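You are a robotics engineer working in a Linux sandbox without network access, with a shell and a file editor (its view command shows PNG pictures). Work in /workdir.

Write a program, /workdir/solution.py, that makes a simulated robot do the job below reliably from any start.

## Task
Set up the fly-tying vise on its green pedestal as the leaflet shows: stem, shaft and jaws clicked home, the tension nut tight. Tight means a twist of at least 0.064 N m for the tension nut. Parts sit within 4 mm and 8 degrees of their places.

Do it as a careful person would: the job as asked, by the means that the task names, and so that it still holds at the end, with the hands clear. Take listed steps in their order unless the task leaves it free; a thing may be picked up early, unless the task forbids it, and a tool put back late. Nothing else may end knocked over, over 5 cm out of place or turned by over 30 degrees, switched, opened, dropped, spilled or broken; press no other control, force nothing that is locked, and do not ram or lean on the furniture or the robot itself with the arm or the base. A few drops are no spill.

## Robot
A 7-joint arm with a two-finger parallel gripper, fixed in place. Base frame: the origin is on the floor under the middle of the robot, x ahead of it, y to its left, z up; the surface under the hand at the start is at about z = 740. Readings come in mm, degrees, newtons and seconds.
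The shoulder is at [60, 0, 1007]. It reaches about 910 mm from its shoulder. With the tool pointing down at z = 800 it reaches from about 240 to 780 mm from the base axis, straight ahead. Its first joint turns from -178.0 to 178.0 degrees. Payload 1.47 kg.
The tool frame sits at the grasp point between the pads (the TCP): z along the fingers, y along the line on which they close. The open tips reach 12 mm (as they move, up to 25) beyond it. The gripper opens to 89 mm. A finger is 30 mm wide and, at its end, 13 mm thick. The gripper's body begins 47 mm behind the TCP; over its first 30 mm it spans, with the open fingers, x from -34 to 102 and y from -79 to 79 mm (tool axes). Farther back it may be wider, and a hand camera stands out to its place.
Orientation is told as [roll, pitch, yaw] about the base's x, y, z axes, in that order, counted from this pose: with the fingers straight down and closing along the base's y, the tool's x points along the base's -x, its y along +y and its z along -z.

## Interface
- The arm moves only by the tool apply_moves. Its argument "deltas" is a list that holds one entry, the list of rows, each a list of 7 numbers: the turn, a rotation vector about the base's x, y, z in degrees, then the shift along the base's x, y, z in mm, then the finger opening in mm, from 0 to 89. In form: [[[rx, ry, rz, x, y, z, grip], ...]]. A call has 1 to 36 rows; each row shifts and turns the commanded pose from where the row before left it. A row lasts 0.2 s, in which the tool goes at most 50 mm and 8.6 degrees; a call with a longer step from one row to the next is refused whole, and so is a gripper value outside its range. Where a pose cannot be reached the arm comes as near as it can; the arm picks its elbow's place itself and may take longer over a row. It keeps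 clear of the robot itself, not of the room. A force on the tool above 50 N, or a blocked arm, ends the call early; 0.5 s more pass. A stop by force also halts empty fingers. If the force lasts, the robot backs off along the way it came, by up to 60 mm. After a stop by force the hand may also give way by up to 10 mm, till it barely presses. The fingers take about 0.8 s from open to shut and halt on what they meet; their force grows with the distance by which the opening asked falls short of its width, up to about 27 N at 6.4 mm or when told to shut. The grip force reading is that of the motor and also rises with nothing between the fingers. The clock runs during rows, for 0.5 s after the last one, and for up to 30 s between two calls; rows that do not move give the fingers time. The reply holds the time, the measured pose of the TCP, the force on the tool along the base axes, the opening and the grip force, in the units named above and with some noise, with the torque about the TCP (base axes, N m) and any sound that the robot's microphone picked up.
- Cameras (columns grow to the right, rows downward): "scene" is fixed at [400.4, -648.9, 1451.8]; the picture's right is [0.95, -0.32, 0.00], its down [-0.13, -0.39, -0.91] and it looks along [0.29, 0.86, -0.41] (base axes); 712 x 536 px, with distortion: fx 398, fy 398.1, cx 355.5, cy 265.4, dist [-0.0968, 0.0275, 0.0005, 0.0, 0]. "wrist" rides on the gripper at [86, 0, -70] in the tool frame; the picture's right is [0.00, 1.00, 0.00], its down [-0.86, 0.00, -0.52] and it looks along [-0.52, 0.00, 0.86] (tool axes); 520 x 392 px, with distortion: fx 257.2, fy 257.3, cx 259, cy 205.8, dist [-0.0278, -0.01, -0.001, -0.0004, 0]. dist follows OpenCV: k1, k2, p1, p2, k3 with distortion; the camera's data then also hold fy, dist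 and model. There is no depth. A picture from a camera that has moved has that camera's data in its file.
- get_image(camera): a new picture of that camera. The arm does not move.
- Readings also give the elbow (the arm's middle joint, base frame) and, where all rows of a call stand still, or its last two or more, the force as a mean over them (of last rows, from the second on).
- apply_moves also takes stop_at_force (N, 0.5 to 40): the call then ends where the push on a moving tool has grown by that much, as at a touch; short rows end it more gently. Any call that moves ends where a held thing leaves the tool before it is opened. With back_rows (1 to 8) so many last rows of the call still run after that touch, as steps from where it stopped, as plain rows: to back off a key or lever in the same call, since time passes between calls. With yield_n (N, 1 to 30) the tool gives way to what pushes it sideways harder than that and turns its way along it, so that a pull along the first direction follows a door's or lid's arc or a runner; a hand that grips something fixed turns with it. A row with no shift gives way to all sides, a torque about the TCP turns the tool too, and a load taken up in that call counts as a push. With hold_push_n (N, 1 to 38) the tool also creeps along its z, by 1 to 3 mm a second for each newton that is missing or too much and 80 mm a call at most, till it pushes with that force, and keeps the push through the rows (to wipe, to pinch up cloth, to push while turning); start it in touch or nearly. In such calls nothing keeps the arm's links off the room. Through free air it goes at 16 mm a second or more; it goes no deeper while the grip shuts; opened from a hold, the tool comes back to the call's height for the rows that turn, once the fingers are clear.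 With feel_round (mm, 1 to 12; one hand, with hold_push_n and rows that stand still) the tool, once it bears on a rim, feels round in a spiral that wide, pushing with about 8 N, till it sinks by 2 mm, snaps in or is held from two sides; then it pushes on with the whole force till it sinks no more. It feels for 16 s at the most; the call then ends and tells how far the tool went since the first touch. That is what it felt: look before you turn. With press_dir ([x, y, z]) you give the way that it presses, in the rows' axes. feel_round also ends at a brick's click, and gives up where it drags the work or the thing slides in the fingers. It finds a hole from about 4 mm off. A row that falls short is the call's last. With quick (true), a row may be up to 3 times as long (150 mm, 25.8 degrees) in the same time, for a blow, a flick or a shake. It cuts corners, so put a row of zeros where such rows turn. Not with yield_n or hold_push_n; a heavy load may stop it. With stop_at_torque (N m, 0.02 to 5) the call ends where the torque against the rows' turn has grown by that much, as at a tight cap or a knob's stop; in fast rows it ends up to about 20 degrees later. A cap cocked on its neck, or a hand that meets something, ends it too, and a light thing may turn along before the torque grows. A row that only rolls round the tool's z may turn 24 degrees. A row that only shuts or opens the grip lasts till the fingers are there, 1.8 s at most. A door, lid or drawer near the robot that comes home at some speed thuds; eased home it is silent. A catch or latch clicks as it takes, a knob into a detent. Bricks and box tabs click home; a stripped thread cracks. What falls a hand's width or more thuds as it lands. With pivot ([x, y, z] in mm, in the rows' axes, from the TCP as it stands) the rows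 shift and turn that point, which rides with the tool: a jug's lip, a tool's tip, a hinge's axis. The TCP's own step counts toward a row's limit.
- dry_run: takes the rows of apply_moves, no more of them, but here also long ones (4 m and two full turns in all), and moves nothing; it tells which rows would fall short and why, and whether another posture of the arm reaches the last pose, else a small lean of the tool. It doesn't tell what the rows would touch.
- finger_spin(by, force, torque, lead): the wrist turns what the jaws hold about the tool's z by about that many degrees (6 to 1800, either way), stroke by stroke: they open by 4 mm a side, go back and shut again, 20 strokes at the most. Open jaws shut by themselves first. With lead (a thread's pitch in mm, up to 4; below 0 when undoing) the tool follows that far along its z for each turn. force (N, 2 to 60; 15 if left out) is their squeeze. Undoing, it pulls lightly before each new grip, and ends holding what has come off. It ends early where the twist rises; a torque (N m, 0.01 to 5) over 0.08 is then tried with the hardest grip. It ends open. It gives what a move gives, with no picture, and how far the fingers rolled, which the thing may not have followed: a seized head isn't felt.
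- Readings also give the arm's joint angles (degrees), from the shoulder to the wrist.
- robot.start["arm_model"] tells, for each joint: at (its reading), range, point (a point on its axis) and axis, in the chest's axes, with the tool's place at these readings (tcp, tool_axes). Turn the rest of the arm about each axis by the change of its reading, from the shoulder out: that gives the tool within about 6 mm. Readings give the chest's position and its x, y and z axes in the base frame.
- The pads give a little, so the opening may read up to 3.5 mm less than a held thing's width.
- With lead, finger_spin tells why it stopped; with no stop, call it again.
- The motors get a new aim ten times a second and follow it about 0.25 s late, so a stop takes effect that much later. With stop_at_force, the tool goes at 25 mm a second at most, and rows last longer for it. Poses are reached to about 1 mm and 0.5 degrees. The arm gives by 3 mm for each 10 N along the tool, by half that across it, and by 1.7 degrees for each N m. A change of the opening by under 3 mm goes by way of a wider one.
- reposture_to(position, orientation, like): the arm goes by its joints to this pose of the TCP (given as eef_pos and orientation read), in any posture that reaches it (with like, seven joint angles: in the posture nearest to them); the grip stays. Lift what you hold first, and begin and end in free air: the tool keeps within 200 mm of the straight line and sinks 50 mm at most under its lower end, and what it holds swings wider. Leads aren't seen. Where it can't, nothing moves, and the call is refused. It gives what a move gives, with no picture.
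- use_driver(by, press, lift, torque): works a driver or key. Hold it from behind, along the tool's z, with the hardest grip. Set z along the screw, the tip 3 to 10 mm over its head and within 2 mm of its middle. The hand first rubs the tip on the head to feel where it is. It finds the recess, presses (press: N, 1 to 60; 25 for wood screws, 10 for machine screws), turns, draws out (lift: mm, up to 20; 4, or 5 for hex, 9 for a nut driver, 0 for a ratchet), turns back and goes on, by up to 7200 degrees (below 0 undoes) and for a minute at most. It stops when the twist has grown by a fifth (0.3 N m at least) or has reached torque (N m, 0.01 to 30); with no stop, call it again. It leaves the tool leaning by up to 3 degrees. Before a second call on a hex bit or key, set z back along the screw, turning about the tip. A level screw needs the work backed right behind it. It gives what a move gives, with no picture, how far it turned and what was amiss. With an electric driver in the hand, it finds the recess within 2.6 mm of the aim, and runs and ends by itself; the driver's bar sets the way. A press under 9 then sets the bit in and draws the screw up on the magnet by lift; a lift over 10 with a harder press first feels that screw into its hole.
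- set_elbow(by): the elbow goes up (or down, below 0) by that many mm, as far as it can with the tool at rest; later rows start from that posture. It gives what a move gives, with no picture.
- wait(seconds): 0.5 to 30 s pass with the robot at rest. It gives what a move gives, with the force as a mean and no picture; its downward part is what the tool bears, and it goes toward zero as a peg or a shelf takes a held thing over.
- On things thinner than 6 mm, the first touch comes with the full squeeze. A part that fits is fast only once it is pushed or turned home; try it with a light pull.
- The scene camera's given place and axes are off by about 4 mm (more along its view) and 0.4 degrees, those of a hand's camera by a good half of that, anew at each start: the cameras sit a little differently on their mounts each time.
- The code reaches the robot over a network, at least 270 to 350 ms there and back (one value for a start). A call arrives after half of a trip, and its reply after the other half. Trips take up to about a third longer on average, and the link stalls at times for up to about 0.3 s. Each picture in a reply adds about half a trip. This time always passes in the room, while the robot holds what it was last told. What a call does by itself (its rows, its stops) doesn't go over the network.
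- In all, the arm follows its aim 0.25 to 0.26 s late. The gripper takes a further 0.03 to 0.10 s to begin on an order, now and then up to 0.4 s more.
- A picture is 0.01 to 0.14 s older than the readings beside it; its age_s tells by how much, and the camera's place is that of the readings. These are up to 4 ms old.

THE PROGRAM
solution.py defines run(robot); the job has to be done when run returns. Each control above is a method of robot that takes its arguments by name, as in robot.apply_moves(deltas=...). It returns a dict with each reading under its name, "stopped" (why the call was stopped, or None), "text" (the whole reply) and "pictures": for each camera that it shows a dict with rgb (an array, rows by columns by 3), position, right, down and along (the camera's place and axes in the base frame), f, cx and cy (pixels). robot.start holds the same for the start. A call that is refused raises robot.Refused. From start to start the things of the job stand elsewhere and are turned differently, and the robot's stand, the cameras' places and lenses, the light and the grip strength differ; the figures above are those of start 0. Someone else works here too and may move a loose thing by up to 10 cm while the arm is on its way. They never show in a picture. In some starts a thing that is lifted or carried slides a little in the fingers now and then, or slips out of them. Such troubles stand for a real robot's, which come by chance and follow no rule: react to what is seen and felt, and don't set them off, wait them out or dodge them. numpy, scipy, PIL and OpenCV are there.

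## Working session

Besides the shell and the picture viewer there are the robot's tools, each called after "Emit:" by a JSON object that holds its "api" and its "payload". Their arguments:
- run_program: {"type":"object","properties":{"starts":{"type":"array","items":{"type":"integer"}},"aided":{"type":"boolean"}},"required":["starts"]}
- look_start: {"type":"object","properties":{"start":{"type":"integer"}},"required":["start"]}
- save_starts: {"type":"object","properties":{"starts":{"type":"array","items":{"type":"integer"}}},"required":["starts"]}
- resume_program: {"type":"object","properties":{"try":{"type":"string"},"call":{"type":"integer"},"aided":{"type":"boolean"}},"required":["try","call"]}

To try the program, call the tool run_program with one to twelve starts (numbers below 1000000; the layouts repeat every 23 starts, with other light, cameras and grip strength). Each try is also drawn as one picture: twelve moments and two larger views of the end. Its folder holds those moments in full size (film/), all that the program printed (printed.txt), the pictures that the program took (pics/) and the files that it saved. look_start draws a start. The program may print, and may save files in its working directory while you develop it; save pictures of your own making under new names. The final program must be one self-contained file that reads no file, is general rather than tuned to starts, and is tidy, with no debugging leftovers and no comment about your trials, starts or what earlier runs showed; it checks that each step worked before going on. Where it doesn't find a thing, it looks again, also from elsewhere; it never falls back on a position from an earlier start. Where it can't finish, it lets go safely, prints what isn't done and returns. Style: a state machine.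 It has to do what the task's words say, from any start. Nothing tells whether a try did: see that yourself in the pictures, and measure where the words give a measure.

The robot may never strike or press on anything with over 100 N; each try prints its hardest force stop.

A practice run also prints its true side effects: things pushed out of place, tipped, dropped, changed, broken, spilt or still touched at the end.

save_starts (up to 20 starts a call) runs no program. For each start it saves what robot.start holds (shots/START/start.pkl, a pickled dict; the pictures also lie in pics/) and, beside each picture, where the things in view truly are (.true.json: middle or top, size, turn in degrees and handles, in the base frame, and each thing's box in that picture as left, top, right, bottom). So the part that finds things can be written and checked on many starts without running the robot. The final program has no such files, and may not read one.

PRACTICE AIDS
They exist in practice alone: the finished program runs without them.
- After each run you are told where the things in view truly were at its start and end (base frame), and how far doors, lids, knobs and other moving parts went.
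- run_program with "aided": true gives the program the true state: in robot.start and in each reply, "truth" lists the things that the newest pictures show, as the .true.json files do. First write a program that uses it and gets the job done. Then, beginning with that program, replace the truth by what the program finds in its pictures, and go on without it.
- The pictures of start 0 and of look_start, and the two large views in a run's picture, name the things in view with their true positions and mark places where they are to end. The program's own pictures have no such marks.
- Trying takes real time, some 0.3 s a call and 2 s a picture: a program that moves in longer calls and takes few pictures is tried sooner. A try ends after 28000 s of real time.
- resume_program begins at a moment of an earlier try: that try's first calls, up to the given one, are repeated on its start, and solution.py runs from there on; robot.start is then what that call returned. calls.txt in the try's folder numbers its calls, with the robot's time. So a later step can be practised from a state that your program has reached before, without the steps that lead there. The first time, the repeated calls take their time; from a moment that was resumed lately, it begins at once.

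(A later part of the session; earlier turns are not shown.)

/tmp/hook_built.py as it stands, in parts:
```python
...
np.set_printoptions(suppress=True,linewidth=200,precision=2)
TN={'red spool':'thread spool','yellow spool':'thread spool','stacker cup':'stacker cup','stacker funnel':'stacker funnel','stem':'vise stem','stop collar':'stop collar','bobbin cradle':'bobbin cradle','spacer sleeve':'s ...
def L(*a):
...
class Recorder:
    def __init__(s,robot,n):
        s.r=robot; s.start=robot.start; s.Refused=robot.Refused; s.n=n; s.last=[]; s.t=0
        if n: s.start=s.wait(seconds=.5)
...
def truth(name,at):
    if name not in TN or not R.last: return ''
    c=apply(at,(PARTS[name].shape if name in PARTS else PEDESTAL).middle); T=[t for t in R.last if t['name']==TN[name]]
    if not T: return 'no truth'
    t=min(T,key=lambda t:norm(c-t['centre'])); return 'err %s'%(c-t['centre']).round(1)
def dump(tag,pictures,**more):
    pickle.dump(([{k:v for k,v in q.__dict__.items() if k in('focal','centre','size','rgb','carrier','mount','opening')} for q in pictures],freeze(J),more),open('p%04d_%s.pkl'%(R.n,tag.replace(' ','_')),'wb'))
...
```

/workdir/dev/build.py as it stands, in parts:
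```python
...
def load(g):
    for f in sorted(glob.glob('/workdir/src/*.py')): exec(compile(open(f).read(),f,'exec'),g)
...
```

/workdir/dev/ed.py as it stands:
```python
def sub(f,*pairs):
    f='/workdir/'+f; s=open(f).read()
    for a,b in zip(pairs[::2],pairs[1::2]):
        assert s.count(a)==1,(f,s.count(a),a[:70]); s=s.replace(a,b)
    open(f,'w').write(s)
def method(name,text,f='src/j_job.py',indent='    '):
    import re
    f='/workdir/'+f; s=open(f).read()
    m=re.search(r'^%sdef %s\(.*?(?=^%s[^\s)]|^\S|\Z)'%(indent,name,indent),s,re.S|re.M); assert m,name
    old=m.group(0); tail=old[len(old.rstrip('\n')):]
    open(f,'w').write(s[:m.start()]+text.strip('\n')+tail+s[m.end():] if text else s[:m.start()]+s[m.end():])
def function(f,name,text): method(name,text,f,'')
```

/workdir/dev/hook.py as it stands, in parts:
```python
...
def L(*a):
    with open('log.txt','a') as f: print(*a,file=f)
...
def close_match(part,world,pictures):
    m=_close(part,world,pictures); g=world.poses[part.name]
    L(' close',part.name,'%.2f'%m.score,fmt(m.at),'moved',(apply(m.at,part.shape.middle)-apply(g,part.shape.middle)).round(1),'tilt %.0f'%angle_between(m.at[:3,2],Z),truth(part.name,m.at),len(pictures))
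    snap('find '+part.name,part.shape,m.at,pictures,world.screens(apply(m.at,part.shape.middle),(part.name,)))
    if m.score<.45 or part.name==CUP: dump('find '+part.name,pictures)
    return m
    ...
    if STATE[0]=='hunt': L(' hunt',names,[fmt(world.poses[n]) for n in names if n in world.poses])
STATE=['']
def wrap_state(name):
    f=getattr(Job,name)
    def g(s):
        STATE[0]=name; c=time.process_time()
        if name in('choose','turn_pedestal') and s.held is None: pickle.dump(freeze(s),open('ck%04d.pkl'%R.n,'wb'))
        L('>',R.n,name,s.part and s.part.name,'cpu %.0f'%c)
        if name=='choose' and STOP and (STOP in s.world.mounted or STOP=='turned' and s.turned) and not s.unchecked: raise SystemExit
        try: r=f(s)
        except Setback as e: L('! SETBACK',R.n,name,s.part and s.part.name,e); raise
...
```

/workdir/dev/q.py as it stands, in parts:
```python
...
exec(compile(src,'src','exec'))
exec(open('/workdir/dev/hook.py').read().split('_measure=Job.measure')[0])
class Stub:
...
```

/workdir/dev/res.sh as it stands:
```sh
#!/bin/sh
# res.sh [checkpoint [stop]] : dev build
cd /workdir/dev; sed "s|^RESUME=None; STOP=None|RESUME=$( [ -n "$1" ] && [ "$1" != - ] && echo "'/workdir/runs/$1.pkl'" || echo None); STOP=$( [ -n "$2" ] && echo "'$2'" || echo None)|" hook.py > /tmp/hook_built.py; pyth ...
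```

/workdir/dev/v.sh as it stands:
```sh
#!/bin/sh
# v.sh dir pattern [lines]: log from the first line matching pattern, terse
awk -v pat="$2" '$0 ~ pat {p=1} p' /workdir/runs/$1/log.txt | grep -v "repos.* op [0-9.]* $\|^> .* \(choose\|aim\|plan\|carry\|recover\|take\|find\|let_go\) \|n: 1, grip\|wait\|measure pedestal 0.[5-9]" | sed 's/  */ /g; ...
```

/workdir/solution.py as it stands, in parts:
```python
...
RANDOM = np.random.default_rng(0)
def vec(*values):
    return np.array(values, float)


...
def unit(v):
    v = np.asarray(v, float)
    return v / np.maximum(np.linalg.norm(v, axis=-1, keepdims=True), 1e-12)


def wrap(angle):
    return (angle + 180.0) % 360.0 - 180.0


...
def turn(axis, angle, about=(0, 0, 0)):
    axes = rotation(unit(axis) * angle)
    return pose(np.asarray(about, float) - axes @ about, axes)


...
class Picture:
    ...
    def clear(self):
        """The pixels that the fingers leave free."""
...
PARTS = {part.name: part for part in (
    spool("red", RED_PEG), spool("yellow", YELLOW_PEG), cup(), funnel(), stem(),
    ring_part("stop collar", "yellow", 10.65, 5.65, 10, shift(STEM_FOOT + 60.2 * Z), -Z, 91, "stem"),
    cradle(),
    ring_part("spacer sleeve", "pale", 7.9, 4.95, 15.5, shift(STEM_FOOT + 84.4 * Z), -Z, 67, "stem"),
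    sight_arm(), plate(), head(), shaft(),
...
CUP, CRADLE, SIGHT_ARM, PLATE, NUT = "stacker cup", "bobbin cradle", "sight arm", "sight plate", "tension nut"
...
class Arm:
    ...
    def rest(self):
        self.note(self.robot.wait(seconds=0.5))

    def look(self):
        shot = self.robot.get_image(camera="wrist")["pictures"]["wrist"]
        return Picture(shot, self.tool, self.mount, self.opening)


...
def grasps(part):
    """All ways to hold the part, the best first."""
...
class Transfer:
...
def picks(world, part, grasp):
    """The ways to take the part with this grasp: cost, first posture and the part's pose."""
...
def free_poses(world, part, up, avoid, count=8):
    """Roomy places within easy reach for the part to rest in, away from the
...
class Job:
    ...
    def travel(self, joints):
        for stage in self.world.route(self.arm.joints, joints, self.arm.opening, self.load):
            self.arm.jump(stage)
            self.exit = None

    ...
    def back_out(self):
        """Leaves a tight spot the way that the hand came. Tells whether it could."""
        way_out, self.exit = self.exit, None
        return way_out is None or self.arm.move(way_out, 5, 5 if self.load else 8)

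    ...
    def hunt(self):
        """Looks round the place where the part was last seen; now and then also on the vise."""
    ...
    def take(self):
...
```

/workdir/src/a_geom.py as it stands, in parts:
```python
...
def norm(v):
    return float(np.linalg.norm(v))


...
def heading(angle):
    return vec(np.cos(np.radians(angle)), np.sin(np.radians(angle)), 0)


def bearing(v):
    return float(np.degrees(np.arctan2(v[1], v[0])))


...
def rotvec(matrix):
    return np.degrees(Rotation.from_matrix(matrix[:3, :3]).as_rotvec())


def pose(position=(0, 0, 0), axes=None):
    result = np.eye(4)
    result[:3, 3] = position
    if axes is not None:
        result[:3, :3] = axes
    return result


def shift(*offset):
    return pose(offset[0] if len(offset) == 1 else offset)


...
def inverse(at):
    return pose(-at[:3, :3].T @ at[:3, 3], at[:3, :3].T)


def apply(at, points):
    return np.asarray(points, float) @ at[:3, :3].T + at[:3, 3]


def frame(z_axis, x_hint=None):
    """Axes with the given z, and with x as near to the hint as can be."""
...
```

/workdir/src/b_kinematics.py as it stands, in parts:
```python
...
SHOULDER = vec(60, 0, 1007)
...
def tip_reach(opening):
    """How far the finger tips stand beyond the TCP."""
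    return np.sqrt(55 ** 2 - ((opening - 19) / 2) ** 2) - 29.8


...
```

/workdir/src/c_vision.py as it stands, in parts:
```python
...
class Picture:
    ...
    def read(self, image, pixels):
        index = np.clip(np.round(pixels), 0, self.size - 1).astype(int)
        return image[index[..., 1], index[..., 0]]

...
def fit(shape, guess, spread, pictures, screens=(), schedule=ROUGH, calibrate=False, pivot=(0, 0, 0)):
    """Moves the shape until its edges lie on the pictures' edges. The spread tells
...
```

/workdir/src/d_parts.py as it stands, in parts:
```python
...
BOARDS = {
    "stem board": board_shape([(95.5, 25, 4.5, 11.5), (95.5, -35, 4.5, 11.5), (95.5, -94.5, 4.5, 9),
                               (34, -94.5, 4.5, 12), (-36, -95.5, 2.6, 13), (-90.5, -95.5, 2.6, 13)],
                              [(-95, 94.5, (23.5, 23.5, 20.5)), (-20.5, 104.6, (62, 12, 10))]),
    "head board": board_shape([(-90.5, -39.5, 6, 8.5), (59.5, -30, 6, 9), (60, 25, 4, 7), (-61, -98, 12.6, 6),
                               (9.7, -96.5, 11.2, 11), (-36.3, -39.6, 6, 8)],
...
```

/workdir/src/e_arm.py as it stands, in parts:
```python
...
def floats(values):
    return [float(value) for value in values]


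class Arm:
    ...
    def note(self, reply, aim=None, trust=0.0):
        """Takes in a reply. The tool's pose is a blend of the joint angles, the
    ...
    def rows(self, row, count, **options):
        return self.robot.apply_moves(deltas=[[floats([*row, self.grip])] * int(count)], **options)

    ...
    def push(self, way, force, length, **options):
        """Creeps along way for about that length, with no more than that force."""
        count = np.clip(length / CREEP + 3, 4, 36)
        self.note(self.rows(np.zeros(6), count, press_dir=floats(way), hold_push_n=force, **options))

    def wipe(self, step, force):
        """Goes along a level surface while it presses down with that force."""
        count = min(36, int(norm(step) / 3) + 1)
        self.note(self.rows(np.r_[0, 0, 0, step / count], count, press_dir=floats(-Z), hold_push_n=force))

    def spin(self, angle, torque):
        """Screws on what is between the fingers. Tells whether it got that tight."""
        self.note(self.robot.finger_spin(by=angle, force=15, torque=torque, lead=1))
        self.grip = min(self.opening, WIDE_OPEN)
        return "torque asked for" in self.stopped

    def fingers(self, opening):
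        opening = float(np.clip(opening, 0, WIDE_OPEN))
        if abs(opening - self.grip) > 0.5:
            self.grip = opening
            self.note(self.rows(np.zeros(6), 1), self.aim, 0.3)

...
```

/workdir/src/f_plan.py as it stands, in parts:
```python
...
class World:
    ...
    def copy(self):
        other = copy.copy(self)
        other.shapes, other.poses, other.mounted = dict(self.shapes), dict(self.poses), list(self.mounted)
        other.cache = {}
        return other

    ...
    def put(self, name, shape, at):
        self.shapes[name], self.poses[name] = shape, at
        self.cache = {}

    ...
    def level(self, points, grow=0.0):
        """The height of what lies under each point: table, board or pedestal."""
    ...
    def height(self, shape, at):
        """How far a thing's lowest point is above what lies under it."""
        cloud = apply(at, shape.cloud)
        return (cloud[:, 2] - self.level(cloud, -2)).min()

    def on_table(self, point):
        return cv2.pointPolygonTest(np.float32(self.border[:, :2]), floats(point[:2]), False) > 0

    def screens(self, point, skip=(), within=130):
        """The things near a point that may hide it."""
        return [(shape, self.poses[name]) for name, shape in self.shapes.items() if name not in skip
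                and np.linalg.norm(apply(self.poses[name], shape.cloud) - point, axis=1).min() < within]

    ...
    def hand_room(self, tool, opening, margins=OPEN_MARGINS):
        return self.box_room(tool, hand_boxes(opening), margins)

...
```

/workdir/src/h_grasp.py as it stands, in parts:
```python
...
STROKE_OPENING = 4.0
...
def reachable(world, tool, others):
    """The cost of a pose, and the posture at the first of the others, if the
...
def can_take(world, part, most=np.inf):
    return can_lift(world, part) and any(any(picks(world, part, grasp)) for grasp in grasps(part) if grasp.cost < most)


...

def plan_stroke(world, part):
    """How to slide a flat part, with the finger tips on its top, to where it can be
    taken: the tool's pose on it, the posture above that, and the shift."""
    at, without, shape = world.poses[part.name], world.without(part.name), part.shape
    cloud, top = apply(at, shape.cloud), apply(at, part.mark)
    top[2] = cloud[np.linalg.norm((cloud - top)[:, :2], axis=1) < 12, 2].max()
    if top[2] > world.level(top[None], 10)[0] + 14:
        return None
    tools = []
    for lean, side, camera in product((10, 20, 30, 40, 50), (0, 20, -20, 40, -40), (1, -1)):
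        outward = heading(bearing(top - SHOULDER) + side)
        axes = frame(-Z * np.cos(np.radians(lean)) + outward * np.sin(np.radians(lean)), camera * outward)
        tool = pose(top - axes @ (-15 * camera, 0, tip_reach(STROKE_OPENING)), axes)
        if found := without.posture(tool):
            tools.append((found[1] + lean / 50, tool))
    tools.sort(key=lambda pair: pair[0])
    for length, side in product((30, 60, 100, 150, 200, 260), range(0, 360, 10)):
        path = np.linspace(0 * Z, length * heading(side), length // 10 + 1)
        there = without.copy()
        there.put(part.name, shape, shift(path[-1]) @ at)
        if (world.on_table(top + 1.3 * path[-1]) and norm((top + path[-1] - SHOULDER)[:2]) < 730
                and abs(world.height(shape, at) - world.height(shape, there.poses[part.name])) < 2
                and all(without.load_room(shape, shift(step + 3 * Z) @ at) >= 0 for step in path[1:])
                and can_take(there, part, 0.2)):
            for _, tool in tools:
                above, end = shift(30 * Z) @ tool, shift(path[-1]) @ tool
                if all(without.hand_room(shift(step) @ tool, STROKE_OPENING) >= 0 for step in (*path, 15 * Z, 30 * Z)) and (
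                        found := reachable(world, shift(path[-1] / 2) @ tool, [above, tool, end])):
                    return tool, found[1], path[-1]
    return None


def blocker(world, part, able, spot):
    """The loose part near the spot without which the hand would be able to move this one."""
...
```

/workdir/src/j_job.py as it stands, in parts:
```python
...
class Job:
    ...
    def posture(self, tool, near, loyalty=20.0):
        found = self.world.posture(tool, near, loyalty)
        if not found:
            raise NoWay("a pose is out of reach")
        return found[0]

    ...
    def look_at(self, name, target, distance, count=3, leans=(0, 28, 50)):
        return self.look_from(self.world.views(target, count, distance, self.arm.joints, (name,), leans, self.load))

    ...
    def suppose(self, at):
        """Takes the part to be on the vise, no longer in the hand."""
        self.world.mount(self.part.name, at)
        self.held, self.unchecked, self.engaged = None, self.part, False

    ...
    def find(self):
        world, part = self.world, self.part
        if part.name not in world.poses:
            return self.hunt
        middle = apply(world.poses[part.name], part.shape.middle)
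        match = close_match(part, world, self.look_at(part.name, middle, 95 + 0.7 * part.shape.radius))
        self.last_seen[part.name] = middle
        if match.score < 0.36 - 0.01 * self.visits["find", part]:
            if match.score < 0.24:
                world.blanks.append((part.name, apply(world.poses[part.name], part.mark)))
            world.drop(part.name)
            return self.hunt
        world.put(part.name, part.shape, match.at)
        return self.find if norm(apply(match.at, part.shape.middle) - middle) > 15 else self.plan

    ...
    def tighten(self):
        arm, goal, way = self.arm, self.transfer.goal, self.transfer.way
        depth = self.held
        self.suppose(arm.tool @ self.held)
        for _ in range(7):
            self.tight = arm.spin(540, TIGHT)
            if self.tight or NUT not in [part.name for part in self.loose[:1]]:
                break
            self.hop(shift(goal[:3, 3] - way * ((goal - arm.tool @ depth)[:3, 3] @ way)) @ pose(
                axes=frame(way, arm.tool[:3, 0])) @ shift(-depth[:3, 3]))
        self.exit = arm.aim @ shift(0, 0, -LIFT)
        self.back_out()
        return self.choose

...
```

```bash
cd /workdir/dev; grep -n "close bobbin\|plan .* w 4.2\|plan .* w 19.6" ../runs/047_start9/log.txt | sed 's/  */ /g' | cut -c1-170; ls ../runs/047_start9/*.jpg | grep -i "cradle\|crank" | tr '\n' ' '; ls ../runs/047_start13/*.jpg | grep -i "cradle"| tr '\n' ' '; cat mont2.py | head -20
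```

```text
428: close bobbin cradle 0.52 [-17.5 514.4 751. ] r[ 60.5 -76.6 -80.3] moved [-41.1 9.9 -36.1] tilt 87 err [-0.6 -0.6 1.1] 3
437: close bobbin cradle 0.51 [-17.4 514.6 750.1] r[ 61.2 -76.3 -80.3] moved [-0.4 0. -0.5] tilt 87 err [-1. -0.6 0.6] 3
439: plan park g3.3 c4.4 lean 12/75 short 0 w 4.2 [-142. 21. 78.1] r[ 80.2 -80.2 61.5] 2s
455: plan park g3.3 c3.8 lean -1/75 short 0 w 4.2 [-142. 21.6 79. ] r[ 79.9 -79.9 61.8] 0s
482: close bobbin cradle 0.55 [495.7 76. 742.4] r[ 3.8 -2.6 137.8] moved [ 2. 0.3 -1.8] tilt 4 err [-0.9 -0.3 0.9] 3
484: plan fit g0.0 c0.2 lean 4/0 short 16 w 19.6 [ 0. 0. 26.4] r[ 0. 180. 0.] 0s
853: plan fit g0.0 c0.2 lean 1/89 short 0 w 19.6 [ 0. 0. 26.4] r[ 0. 180. 0.] 0s
../runs/047_start9/f0408_find_bobbin_cradle.jpg ../runs/047_start9/f0418_find_bobbin_cradle.jpg ../runs/047_start9/f0422_take_bobbin_cradle.jpg ../runs/047_start9/f0431_held_bobbin_cradle.jpg ../runs/047_start9/f0433_held_bobbin_cradle.jpg ../runs/047_start9/f0456_find_bobbin_cradle.jpg ../runs/047_start9/f0460_take_bobbin_cradle.jpg ../runs/047_start9/f0466_held_bobbin_cradle.jpg ../runs/047_start9/f0494_check_bobbin_cradle.jpg ../runs/047_start9/f0872_find_crank.jpg ../runs/047_start9/f0875_take_crank.jpg ../runs/047_start9/f0890_aim_bobbin_cradle.jpg ../runs/047_start9/f0908_find_crank.jpg ../runs/047_start9/f0914_take_crank.jpg ../runs/047_start9/f0925_held_crank.jpg ../runs/047_start9/f0950_check_crank.jpg ../runs/047_start9/f1123_check_bobbin_cradle.jpg ../runs/047_start9/f1175_check_bobbin_cradle.jpg ../runs/047_start13/f0370_find_bobbin_cradle.jpg ../runs/047_start13/f0374_take_bobbin_cradle.jpg ../runs/047_start13/f0406_find_bobbin_cradle.jpg ../runs/047_start13/f0409_take_bobbin_cradle.jpg ../runs/047_start13/f0416_held_bobbin_cradle.jpg ../runs/047_start13/f0451_check_bobbin_cradle.jpg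 ../runs/047_start13/f1171_check_bobbin_cradle.jpg import sys,pickle,cv2,numpy as np
out,T,_=pickle.load(open(sys.argv[1],'rb'))
ims=[cv2.resize(o[0]['rgb'][:,:,::-1],(390,294),interpolation=cv2.INTER_AREA) for o in out]
while len(ims)%4: ims.append(0*ims[0])
cv2.imwrite('v.png',np.vstack([np.hstack(ims[i:i+4]) for i in range(0,len(ims),4)]))
print(sorted(set(t['name'] for t in T)))
```

```bash
cd /workdir/dev; W=175 ./v.sh 047_start13 "close bobbin" 18; cat > st2.py <<'E'
import sys,cv2,numpy as np
ims=[cv2.imread('/workdir/runs/'+f) for f in sys.argv[1:]]
W=max(i.shape[1] for i in ims)
cv2.imwrite('/workdir/dev/v.png',np.vstack([np.pad(i,((0,0),(0,W-i.shape[1]),(0,0))) for i in ims]))
E
python st2.py 047_start9/f0418_find_bobbin_cradle.jpg 047_start9/f0872_find_crank.jpg 047_start13/f0370_find_bobbin_cradle.jpg
```

```text
 close bobbin cradle 0.52 [135.5 464.7 741.8] r[ -2.7 -2.3 -86.7] moved [-1.4 -0.6 1.7] tilt 3 err [-0.3 -0.7 0.7] 3
 plan fit g1.2 c1.7 lean 22/25 short 12 w 19.6 [-2.1 -0.8 30.2] r[ 29.6 -152.5 6.6] 0s
 measure bobbin cradle 0.47 moved [0.1 0.6 0.1] [-0.1 0.1 0. ] err [-0.1 -0. 0.6] 1
 375 {saf: 4, sum: [-7.3, 13.2, -37.0], n: 14, grip: 28.6} [136.6, 465.4, 775.9] F [-0.1, -0.1, 0.3] op 28.7 
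 376 {saf: 2, sum: [-0.9, 1.7, -9.1], n: 14, grip: 28.6} [135.5, 466.0, 775.3] F [-0.5, -0.1, -0.2] op 28.7 stopped in row 6: touch; the commanded pose now lies on the row's l
! SETBACK 376 take bobbin cradle the fingers met something on their way
 378 {saf: 8, sum: [7.0, -13.1, 38.3], n: 9, grip: 28.6} [143.5, 453.2, 813.0] F [0.2, -0.3, -0.2] op 28.7 
 measure stem 0.65 moved [ 0.2 0.6 -0.2] [0.1 0. 0. ] rel [0.3 0.3 0. ] r[-0. -0. 0.] err [ 0. 0.4 -0.4] 3
 close bobbin cradle 0.53 [136.4 465.6 741.4] r[ -1.4 -3.2 -87.2] moved [ 0.4 0.7 -0.2] tilt 3 err [ 0.1 -0. 0.5] 3
 plan fit g1.7 c2.0 lean 36/33 short 4 w 19.6 [-0.6 -0.6 29.9] r[-56.9 137.3 16.8] 0s
 measure bobbin cradle 0.56 moved [ 0.2 -0.4 -0.5] [-0.6 0.4 0.9] err [-0.5 -0.1 -0.8] 1
 410 {saf: 4, sum: [16.8, -16.3, -32.4], n: 14, grip: 28.6} [134.7, 469.2, 775.9] F [-0.2, -0.6, -0.1] op 28.8 
 411 {saf: 2, sum: [2.1, -2.0, -7.7], n: 12, grip: 28.6} [136.3, 465.6, 769.9] F [0.3, -0.3, -0.6] op 28.8 stopped in row 12: touch; the commanded pose now lies on the row's l
 414 {saf: 8, sum: [0.0, 0.0, 45.0], n: 16} [135.4, 466.4, 813.4] F [-0.2, 0.0, -0.1] op 18.5 left -40.3 side [ 379.1 -251.9 0.1] 
 slid False true [-0.1 -0.4 1. ] 0.81
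> 417 put_on bobbin cradle cpu 54
 418 {push: 4, n: 36} [513.6, 213.8, 918.8] F [-2.5, -0.2, 4.1] op 18.5 left 64.9 side [ 0. -0.1 0. ] 
 419 {push: 4, n: 36} [513.7, 213.8, 918.8] F [-3.7, -1.0, 5.4] op 18.5 left 64.7 side [ 0.5 -0.4 0. ] 
```

View /workdir/dev/v.png

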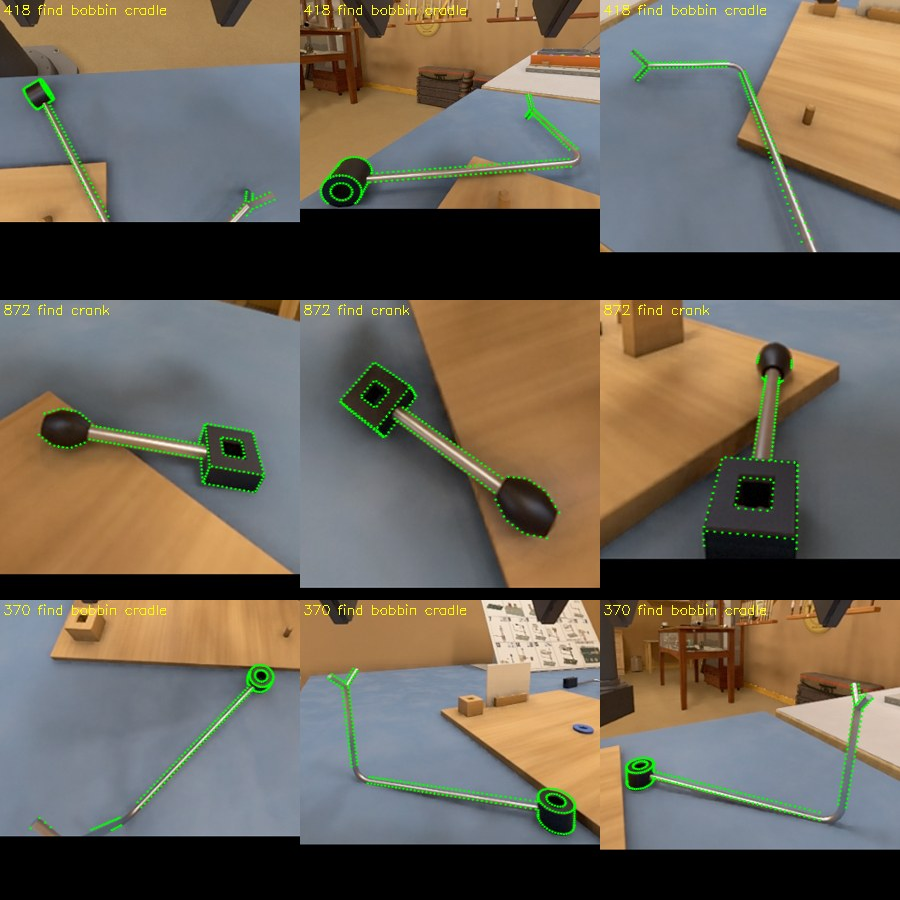

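```bash
cd /workdir/runs/047_start9; ls film | tr '\n' ' '; grep -n "^> .* \(take\|put_on\|lay_down\)" log.txt | head -16 | cut -c1-60 | tr '\n' ';'; python - <<'E'
import json,glob,cv2,numpy as np
fs=sorted(glob.glob('pics/*_wrist.png'),key=lambda f:int(f.split('/')[-1].split('_')[0]))
print(len(fs),glob.glob('pics/*true*')[:3])
ims=[cv2.imread(f) for f in sorted(glob.glob('film/*.png'))[:6]]
print(ims[0].shape)
cv2.imwrite('/workdir/dev/v.png',np.vstack([np.hstack([cv2.resize(i,(426,266)) for i in ims[k:k+3]]) for k in (0,3)]))
E
```

```text
00_0s.png 01_51s.png 02_105s.png 03_231s.png 04_360s.png 05_554s.png 06_768s.png 07_1059s.png 08_1307s.png 09_1607s.png 10_1926s.png 11_2272s.png 70:> 78 take stem cpu 84;87:> 94 lay_down stem cpu 85;108:> 109 take red spool cpu 89;124:> 124 put_on red spool cpu 89;161:> 158 take yellow spool cpu 92;174:> 170 put_on yellow spool cpu 92;209:> 202 take stacker cup cpu 95;221:> 213 put_on stacker cup cpu 95;257:> 246 take stacker funnel cpu 98;271:> 259 put_on stacker funnel cpu 98;307:> 289 take stem cpu 112;323:> 304 put_on stem cpu 113;365:> 344 take stop collar cpu 116;379:> 357 put_on stop collar cpu 116;440:> 418 take bobbin cradle cpu 122;459:> 433 lay_down bobbin cradle cpu 123;315 []
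(400, 640, 3)
```

View /workdir/dev/v.png

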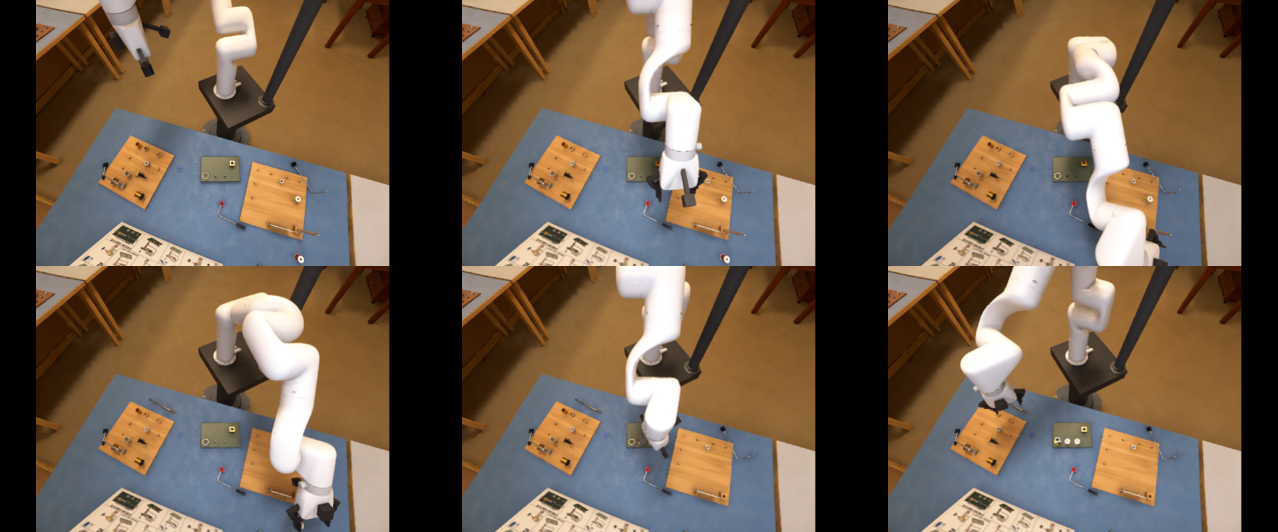

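```bash
cd /workdir; cat src/c_vision.py | sed -n '95,261p'; grep -B3 -A1 "pop" runs/042_start12/log.txt | sed 's/  */ /g' | cut -c1-220
```

```text
        slope = np.linalg.norm(profile[:, 2:] - profile[:, :-2], axis=2)
        before, here, after = slope[:, :-2], slope[:, 1:-1], slope[:, 2:]
        is_peak = (here > before) & (here >= after)
        offsets = steps[2:-2] + 0.25 * (before - after) / np.minimum(before - 2 * here + after, -1e-6)
        weights = here ** 2 / (here ** 2 + 100) * (0.3 + 0.7 * here / (here.max(1, keepdims=True) + 1e-6))
        return offsets * is_peak, weights * is_peak


ROUGH = ((9, 3.5), (7, 2.5), (5, 1.7), (4, 1.1), (3, 0.8))
FINE = ROUGH[2:]


def visible_edges(shape, at, picture, screens=()):
    """The shape's edge points that the picture shows, with their pixels and
    their normals in the picture. Screens are (shape, pose) pairs in the way."""
    eye = apply(inverse(at), picture.eye)
    points, tangents, exists = shape.edges(eye)
    points, tangents = points[exists], tangents[exists]
    placed = apply(at, points)
    pixels, depth = picture.project(placed)
    along = picture.project(placed + 0.1 * tangents @ at[:3, :3].T)[0] - pixels
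    keep = picture.shows(placed) & (np.linalg.norm(along, axis=1) * depth > 0.025 * picture.focal[0])
    keep[keep] = ~shape.hides(points[keep], eye)
    for other, other_at in screens:
        back = inverse(other_at)
        keep[keep] = ~other.hides(apply(back, placed[keep]), apply(back, picture.eye), -0.4)
    along = unit(along[keep])
    return placed[keep], pixels[keep], np.c_[-along[:, 1], along[:, 0]]


@dataclass
class Match:
    at: np.ndarray
    score: float
    evidence: list      # for each picture: edge points, normals, and how well each agrees

    @property
    def support(self):
        """The edges that show, less those that should and do not."""
        return sum((agreement - 0.3).sum() for *_, agreement in self.evidence)

    def own_score(self, rivals):
        """The score without the edges that other things account for."""
        total, count = 0.0, 5
        for picture, points, normals, agreement in self.evidence:
            pixels, depth = picture.project(points)
            own = np.ones(len(points), bool)
            for shape, at in rivals:
                _, theirs, their_normals = visible_edges(shape, at, picture)
                close = cdist(pixels, theirs) < np.maximum(1.3 * picture.focal[0] / depth, 2.0)[:, None]
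                own &= ~(close & (np.abs(normals @ their_normals.T) > 0.8)).any(1)
            total, count = total + agreement[own].sum(), count + len(points)
        return total / count


def fit(shape, guess, spread, pictures, screens=(), schedule=ROUGH, calibrate=False, pivot=(0, 0, 0)):
    """Moves the shape until its edges lie on the pictures' edges. The spread tells
    how far it may be from the guess: three shifts, and three turns about its pivot.
    With calibrate, the camera's mount on the hand is corrected as well."""
    at = guess.copy()
    limits = np.r_[spread, (2, 2, 3, 0.3, 0.3, 0.3) if calibrate else [1e-4] * 6, [0.25] * 3 * len(pictures)]
    total = np.zeros(len(limits))
    for reach, sigma in schedule:
        rows, offsets, weights, shown = [], [], [], []
        for k, picture in enumerate(pictures):
            points, pixels, normals = visible_edges(shape, at, picture, screens)
            if len(points) < 4:
                continue
            axes, depth = picture.camera[:3, :3], picture.project(points)[1]
            pull = np.c_[normals * picture.focal, -(normals * (pixels - picture.centre)).sum(1)] / depth[:, None]
            pull = pull @ axes.T
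            row = np.zeros((len(points), len(limits)))
            row[:, :6] = np.c_[pull, np.radians(np.cross(points - apply(at, pivot), pull))]
            row[:, 6:12] = -np.c_[pull @ axes, np.radians(np.cross(points - picture.eye, pull)) @ axes]
            row[:, 12 + 3 * k:15 + 3 * k] = -pull
            slack = row[:, 12:] @ total[12:]
            offset, weight = picture.peaks(pixels + slack[:, None] * normals, normals, reach)
            rows.append(row), offsets.append(offset), weights.append(weight), shown.append((picture, points, normals))
        if not rows:
            return Match(guess, 0.0, [])
        rows, offsets, weights = np.vstack(rows), np.vstack(offsets), np.vstack(weights)
        stiffness, change = 6 * sigma ** 2 / limits ** 2, np.zeros(len(limits))
        for _ in range(8):
            belief = weights * np.exp(-0.5 * ((offsets - (rows @ change)[:, None]) / sigma) ** 2)
            belief /= belief.sum(1, keepdims=True) + 0.1
            change = np.linalg.solve(rows.T @ (rows * belief.sum(1)[:, None]) + np.diag(stiffness),
                                     rows.T @ (belief * offsets).sum(1) - stiffness * total)
        total += change
        at = shift(change[:3]) @ turn(change[3:6], norm(change[3:6]), apply(at, pivot)) @ at
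        if calibrate:
            pictures[0].mount[:] = pictures[0].mount @ pose(change[6:9], rotation(change[9:12]))
    agreement = (weights * np.exp(-0.5 * ((offsets - (rows @ change)[:, None]) / 0.8) ** 2)).max(1)
    shares = np.split(agreement, np.cumsum([len(points) for _, points, _ in shown]))
    return Match(at, agreement.sum() / (len(agreement) + 5), [(*each, share) for each, share in zip(shown, shares)])


def rate(shape, poses, pictures, slack):
    """How well the shape's edges agree with the pictures in each of the poses,
    if they may be off by the slack."""
    total, count = np.zeros(len(poses)), np.full(len(poses), 0.3)
    middles = poses[:, :3, :3] @ shape.middle + poses[:, :3, 3]
    for picture in pictures:
        distances = np.linalg.norm(middles - picture.eye, axis=1)
        chosen = np.flatnonzero(picture.shows(middles) & (distances < 480))
        if not len(chosen):
            continue
        edges = picture.edge_map(int(np.clip(round(slack * picture.focal[0] / distances[chosen].mean()), 0, 6)))
        for some in np.array_split(chosen, len(chosen) // 1000 + 1):
            local = (inverse(picture.camera) @ poses[some]).astype(np.float32)
            axes = local[:, :3, :3]
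            sights = np.einsum("nij,ni->nj", poses[some, :3, :3], picture.eye - middles[some]).astype(np.float32)
            outlines = shape.outlines[(sights @ SIGHTS.T).argmax(1)]
            points, tangents = axes @ outlines[:, :3] + local[:, :3, 3:], axes @ outlines[:, 3:]
            rays = points[:, :2] / np.maximum(points[:, 2:], 1)
            along = tangents[:, :2] - rays * tangents[:, 2:]
            normal = (np.arctan2(along[:, 0], -along[:, 1]) * np.float32(8 / np.pi) + np.float32(8.5)).astype(int) & 7
            column, row = (np.clip(rays[:, k] * float(picture.focal[k]) + float(picture.centre[k] + 0.5), 0,
                                   float(picture.size[k] - 1)).astype(int) for k in (0, 1))
            seen, weight = picture.clear[row, column], np.minimum(1, 300 / distances[some]) ** 2
            total[some] += weight * (edges[row, column, normal] * seen).mean(1) / 255
            count[some] += weight * seen.mean(1)
    return total / count


def polish(shape, at, spread, pictures, slacks=(3, 2, 2, 1, 1)):
    """The best rated pose near a guess, and its rating."""
    for k, slack in enumerate(slacks):
        poses = wobbled(at, vec(*spread) * 0.65 ** k, 250, shape.middle)
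        ratings = rate(shape, poses, pictures, slack)
        at = poses[ratings.argmax()]
    return at, ratings.max()


def grid(reach, step):
    line = np.arange(-int(reach / step), int(reach / step) + 1) * float(step)
    return np.stack(np.meshgrid(line, line, [0]), -1).reshape(-1, 3)


def scattered(poses, offsets):
    """Each of the poses shifted by each of the offsets."""
    result = np.repeat(np.array(poses)[:, None], len(offsets), 1)
    result[..., :3, 3] += offsets
    return result.reshape(-1, 4, 4)


def search(shape, guess, reach, turns, pictures, step=2.0):
    """The best level shift within reach, with the best of the turns."""
    poses = scattered([turn(Z, angle, guess[:3, 3]) @ guess for angle in turns], grid(reach, step))
    return poses[rate(shape, poses, pictures, step / 2).argmax()]


class Imprint:
    """The edges of a held part, just where one picture shows them."""

    def __init__(self, shape, at, picture):
        self.points, pixels, self.normals = visible_edges(shape, at, picture)
        offsets, weights = picture.peaks(pixels, self.normals, 4)
        best = (weights * np.exp(-0.5 * (offsets / 2.5) ** 2)).argmax(1)[:, None]
        self.shifts = np.take_along_axis(offsets, best, 1) * self.normals
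        self.weights = np.take_along_axis(weights, best, 1)

    def agreement(self, motion, picture):
        """The share of the edges that another picture shows where this motion takes them."""
        points = apply(motion, self.points)
        offsets, weights = picture.peaks(picture.project(points)[0] + self.shifts, self.normals, 2)
        found = (np.minimum(weights, self.weights) * np.exp(-0.5 * (offsets / 0.8) ** 2)).max(1)
        return found @ picture.shows(points) / self.weights.sum()
 1032 repos t 1828.4 [348.2, 328.6, 920.0] F [0.2, -0.3, 0.0] op 31.5 
 1033 finge {by: 540, force: 15, torque: 0.15, lead: 1} t 1869.5 [346.9, 326.2, 919.8] F [-0.8, -0.2, 0.2] op 31.5 fingers rolled: 540.0 | strokes: 5
 1034 repos t 1870.6 [346.4, 326.6, 919.6] F [-0.2, 0.2, 1.0] op 31.5 
 1035 finge {by: 540, force: 15, torque: 0.15, lead: 1} t 1889.2 [348.5, 324.6, 919.5] F [0.1, 0.6, 0.7] op 20.2 heard: pop | fingers rolled: 314.0 | strokes: 3 | stopped: it has come off its thread and is still held
 1036 apply {stop_at_force: 8, sum: [-19.0, 40.8, 0.2], n: 10, grip: 20.2} t 1892.0 [328.1, 364.7, 919.5] F [0.3, -0.2, 0.3] op 20.2 
```

```bash
cd /workdir/dev; cat > /tmp/e6.py <<'E'
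exec(open('/workdir/dev/ed.py').read())
sub('src/j_job.py','''        match = close_match(part, world, self.look_at(part.name, middle, 95 + 0.7 * part.shape.radius))
        self.last_seen[part.name] = middle
''','''        pictures = self.look_at(part.name, middle, 95 + 0.7 * part.shape.radius)
        for name, board in BOARDS.items():
            if cdist(apply(world.poses[name], board.cloud), [apply(world.poses[part.name], part.mark)]).min() < 45:
                match = fit(board, world.poses[name], (2, 2, 0.01, 0.01, 0.01, 0.3), pictures, world.screens(middle, (name,)))
                if match.score > 0.3:
                    world.move(name, match.at)
        match = close_match(part, world, pictures)
        self.last_seen[part.name] = middle
''','''        depth = self.held
        self.suppose(arm.tool @ self.held)
''','''        depth = self.held
        arm.push(way, 1.5, 0)
        self.suppose(arm.tool @ self.held)
''')
sub('src/e_arm.py','''        """Screws on what is between the fingers. Tells whether it got that tight."""
        self.note(self.robot.finger_spin(by=angle, force=15, torque=torque, lead=1))''','''        """Screws on what is between the fingers, and tells whether it got that tight.
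        The hand follows less than the thread's pitch, so that it pulls rather than pushes."""
        self.note(self.robot.finger_spin(by=angle, force=15, torque=torque, lead=0.7))''',
'''        count = min(36, int(norm(step) / 3) + 1)
        self.note(self.rows(np.r_[0, 0, 0, step / count], count, press_dir=floats(-Z), hold_push_n=force))
''','''        calls = int(norm(step) / 80) + 1
        for _ in range(calls):
            self.note(self.rows(np.r_[0, 0, 0, step / calls / 30], 30, press_dir=floats(-Z), hold_push_n=force))
''')
function('src/h_grasp.py','plan_stroke','''
def plan_stroke(world, part):
    """How to slide a flat part, with the finger tips on its top, to where it can be
    taken: the tool's pose on it, the posture above that, and the shift."""
    at, without, shape = world.poses[part.name], world.without(part.name), part.shape
    cloud, top = apply(at, shape.cloud), apply(at, part.mark)
    top[2] = cloud[np.linalg.norm((cloud - top)[:, :2], axis=1) < 12, 2].max()
    if top[2] > world.level(top[None], 10)[0] + 14:
        return None
    tools, paths, others = [], [], KDTree(without.cloud()[:, :2])
    for lean, side, camera in product((10, 20, 30, 40, 50), (0, 20, -20, 40, -40), (1, -1)):
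        outward = heading(bearing(top - SHOULDER) + side)
        axes = frame(-Z * np.cos(np.radians(lean)) + outward * np.sin(np.radians(lean)), camera * outward)
        tool = pose(top - axes @ (-15 * camera, 0, tip_reach(STROKE_OPENING)), axes)
        if found := without.posture(tool):
            tools.append((found[1] + lean / 50, tool))
    for length, side in product((30, 60, 100, 150, 200, 260), range(0, 360, 5)):
        path = np.linspace(0 * Z, length * heading(side), length // 10 + 1)
        if (world.on_table(top + 1.3 * path[-1]) and norm((top + path[-1] - SHOULDER)[:2]) < 730
                and abs(world.height(shape, at) - world.height(shape, shift(path[-1]) @ at)) < 2):
            rooms = np.array([others.query((cloud[::3] + step)[:, :2])[0].min() for step in path])
            if (rooms > min(rooms[0] - 1, 2)).all():
                paths.append((length / 10 + np.maximum(15 - rooms, 0).sum(), path))
    for _, path in sorted(paths, key=lambda pair: pair[0])[:40]:
        there = without.copy()
        there.put(part.name, shape, shift(path[-1]) @ at)
        for _, tool in sorted(tools, key=lambda pair: pair[0]) if can_take(there, part, 0.4) else ():
            stops = [shift(step) @ tool for step in (30 * Z, 15 * Z, *path)]
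            if all(without.hand_room(stop, STROKE_OPENING) >= 0 for stop in stops) and (
                    found := reachable(world, shift(path[-1] / 2) @ tool, [stops[0], tool, stops[-1]])):
                return tool, found[1], path[-1]
    return None
''')
sub('dev/hook.py',"STATE=['']\n","""STATE=['']
_move=World.move
def move(s,name,at):
    if name in BOARDS:
        T=[t for t in R.last if t['name']==name.replace(' board',' parts board')]
        L(' board',name,'moved',(at-s.poses[name])[:3,3].round(1),rotvec(at@inverse(s.poses[name])).round(1),*[('err',(s.poses[name][:3,3]-t['centre'])[:2].round(1),(at[:3,3]-t['centre'])[:2].round(1)) for t in T])
    _move(s,name,at)
World.move=move
""")
E
python /tmp/e6.py; export OMP_NUM_THREADS=1; python t_sim.py 14 & python t_sim.py 16; wait; ./res.sh
```

```text
16 20s DRAG  ->r446 a-80  7s | SLIDE washer (50, array([-141., -141.,    0.])) 0s | PARK washer g0.1 c0.4 l4/5 s2 0s
14 36s DRAG RRRRRRRSSSSSSS ->r470 a90  21s | SLIDE washer (20, array([-30.,  52.,   0.])) 0s | PARK washer g0.3 c0.7 l5/5 1s
RESUME=None; STOP=None
```

```bash
cd /workdir; python -c "
import json,glob
f=sorted(glob.glob('shots/3/**/*.true.json',recursive=True)); j=json.load(open(f[0])); j=j if isinstance(j,list) else j.get('things',j)
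for t in j:
    if t['name'] in('vise jaw','rotary shaft','vise head','sight plate'): print(t)
"; cat dev/build.py
```

```text
{'name': 'sight plate', 'centre': [307.0, 609.0, 779.0], 'size': [84.0, 2.0, 62.0], 'yaw': -50.0, 'tilt': 0, 'foot_top_z': [748.0, 810.0], 'box': [400, 321, 453, 345]}
{'name': 'vise head', 'centre': [666.0, 199.0, 769.0], 'size': [25.0, 42.0, 30.0], 'yaw': -139.0, 'tilt': 90, 'foot_top_z': [748.0, 790.0], 'box': [148, 206, 173, 224]}
{'name': 'rotary shaft', 'centre': [751.0, 102.0, 770.0], 'size': [15.0, 45.0, 84.0], 'yaw': -139.0, 'tilt': 90, 'foot_top_z': [748.0, 793.0], 'box': [84, 179, 136, 207]}
"""build.py [extra files...] : concatenates src/*.py (+ extras) into solution.py"""
import sys,glob
def source(extra=()):
    return '\n\n'.join(open(f).read().rstrip('\n')+'\n' for f in sorted(glob.glob('/workdir/src/*.py'))+list(extra))
def load(g):
    for f in sorted(glob.glob('/workdir/src/*.py')): exec(compile(open(f).read(),f,'exec'),g)
if __name__=='__main__':
    open('/workdir/solution.py','w').write(source(sys.argv[1:]))
```

```bash
cd /workdir/dev; cat > x_drop.py <<'E'
_run=run
def tr(name):
    return [{k:v for k,v in t.items() if k not in('box','name')} for t in R.last if t['name']==TN[name]]
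def drop_one(J,name,height):
    part=J.part=PARTS[name]; w=J.world; arm=J.arm; J.parking=True; J.visits.clear()
    st=J.find
    while st!=J.plan: st=st()
    for g in grasps(part):
        pk=sorted(picks(w,part,g),key=lambda p:p[0])
        if pk: break
    else: L('no pick',name); return
    cost,above,at=pk[0]; J.grasp=g; J.transfer=Transfer(g,at,at,-Z,0,above,above,0,0)
    if J.take()!=J.carry: return
    spot=free_poses(w,part,Z,[w.poses['pedestal']],1)[0]; c=apply(spot,part.shape.middle)
    now=arm.tool@J.held; m=apply(now,part.shape.middle)
    T=turn(Z,wrap(bearing(c-SHOULDER)-bearing(m-SHOULDER)),SHOULDER); T=shift(c-apply(T,m)+height*Z)@T
    J.travel(J.posture(T@arm.tool,arm.joints)); J.held=None
    try: arm.fingers(60)
    except Setback: pass
    arm.rest(); J.last_seen[name]=arm.tool[:3,3]; J.exit=None
    st=J.hunt()
    L('DROP',name,tr(name))
    if st!=J.find: L('DROP not found'); return
    middle=apply(w.poses[name],part.shape.middle)
    P=J.look_at(name,middle,95+0.7*part.shape.radius); m=close_match(part,w,P); w.put(name,part.shape,m.at)
    dump('rest '+name,P,truth=tr(name))
    L('DROP',name,'%.2f'%m.score,'up',m.at[2,:3].round(2),'h %.1f'%w.height(part.shape,m.at),'fell',(apply(m.at,part.shape.middle)-c).round(),truth(name,m.at))
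def edge_pinch(J,axis,width):
    w=J.world; arm=J.arm; at=w.poses[PLATE]; c=apply(at,PARTS[PLATE].shape.middle); lv=w.level(c[None])[0]
    across=unit(at[:3,:3]@axis*(1,1,0))
    tools=[pose(vec(*c[:2],lv)+tip_reach(width)*Z,frame(-Z,s*np.cross(across,Z))) for s in(1,-1)]
    tool=min(tools,key=lambda t:(w.posture(t) or (0,99))[1])
    arm.fingers(min(width+6,89)); J.travel(J.posture(shift(30*Z)@tool,arm.joints))
    arm.move(shift(5*Z)@tool,3,4); arm.move(shift(-5*Z)@tool,.7,2)
    arm.fingers(0); L('EDGE',width,'closed',arm.opening)
    try: arm.move(shift(40*Z)@arm.aim,2,10)
    except Setback as e: L('EDGE',e)
    p=arm.look(); cv2.imwrite('edge%d_%d.jpg'%(width,R.n),p.rgb[:,:,::-1]); L('EDGE lifted',arm.opening,tr(PLATE))
    if arm.opening>width-5: arm.move(shift(-42*Z)@arm.aim,2,3)
    arm.fingers(89); arm.move(shift(50*Z)@arm.aim,3,10)
    J.part=PARTS[PLATE]; J.visits.clear(); st=J.find
    while st!=J.plan: st=st()
def run(robot):
    global R,J
    if int(os.getcwd().split('start')[-1])<100: return _run(robot)
    J=Job.__new__(Job); J.held=None; R=Recorder(robot,0); J.__init__(R)
    st=J.find_pedestal
    while st!=J.choose:
        try: st=st()
        except Setback: st=J.recover
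    for name in ('jaws','shaft','head',PLATE,NUT,CUP,'stem'):
        try:
            drop_one(J,name,RANDOM.uniform(50,130))
            if name==PLATE:
                edge_pinch(J,Z,62.6); edge_pinch(J,X,84.5)
        except Exception as e:
            L('DROP ERR',name,traceback.format_exc()[-400:]); J.held=None
            try: J.arm.fingers(60); J.back_out()
            except Exception: pass
E
python build.py /tmp/hook_built.py x_drop.py; python -c "
import ast;ast.parse(open('/workdir/solution.py').read())"
```

```text
(no output)
```

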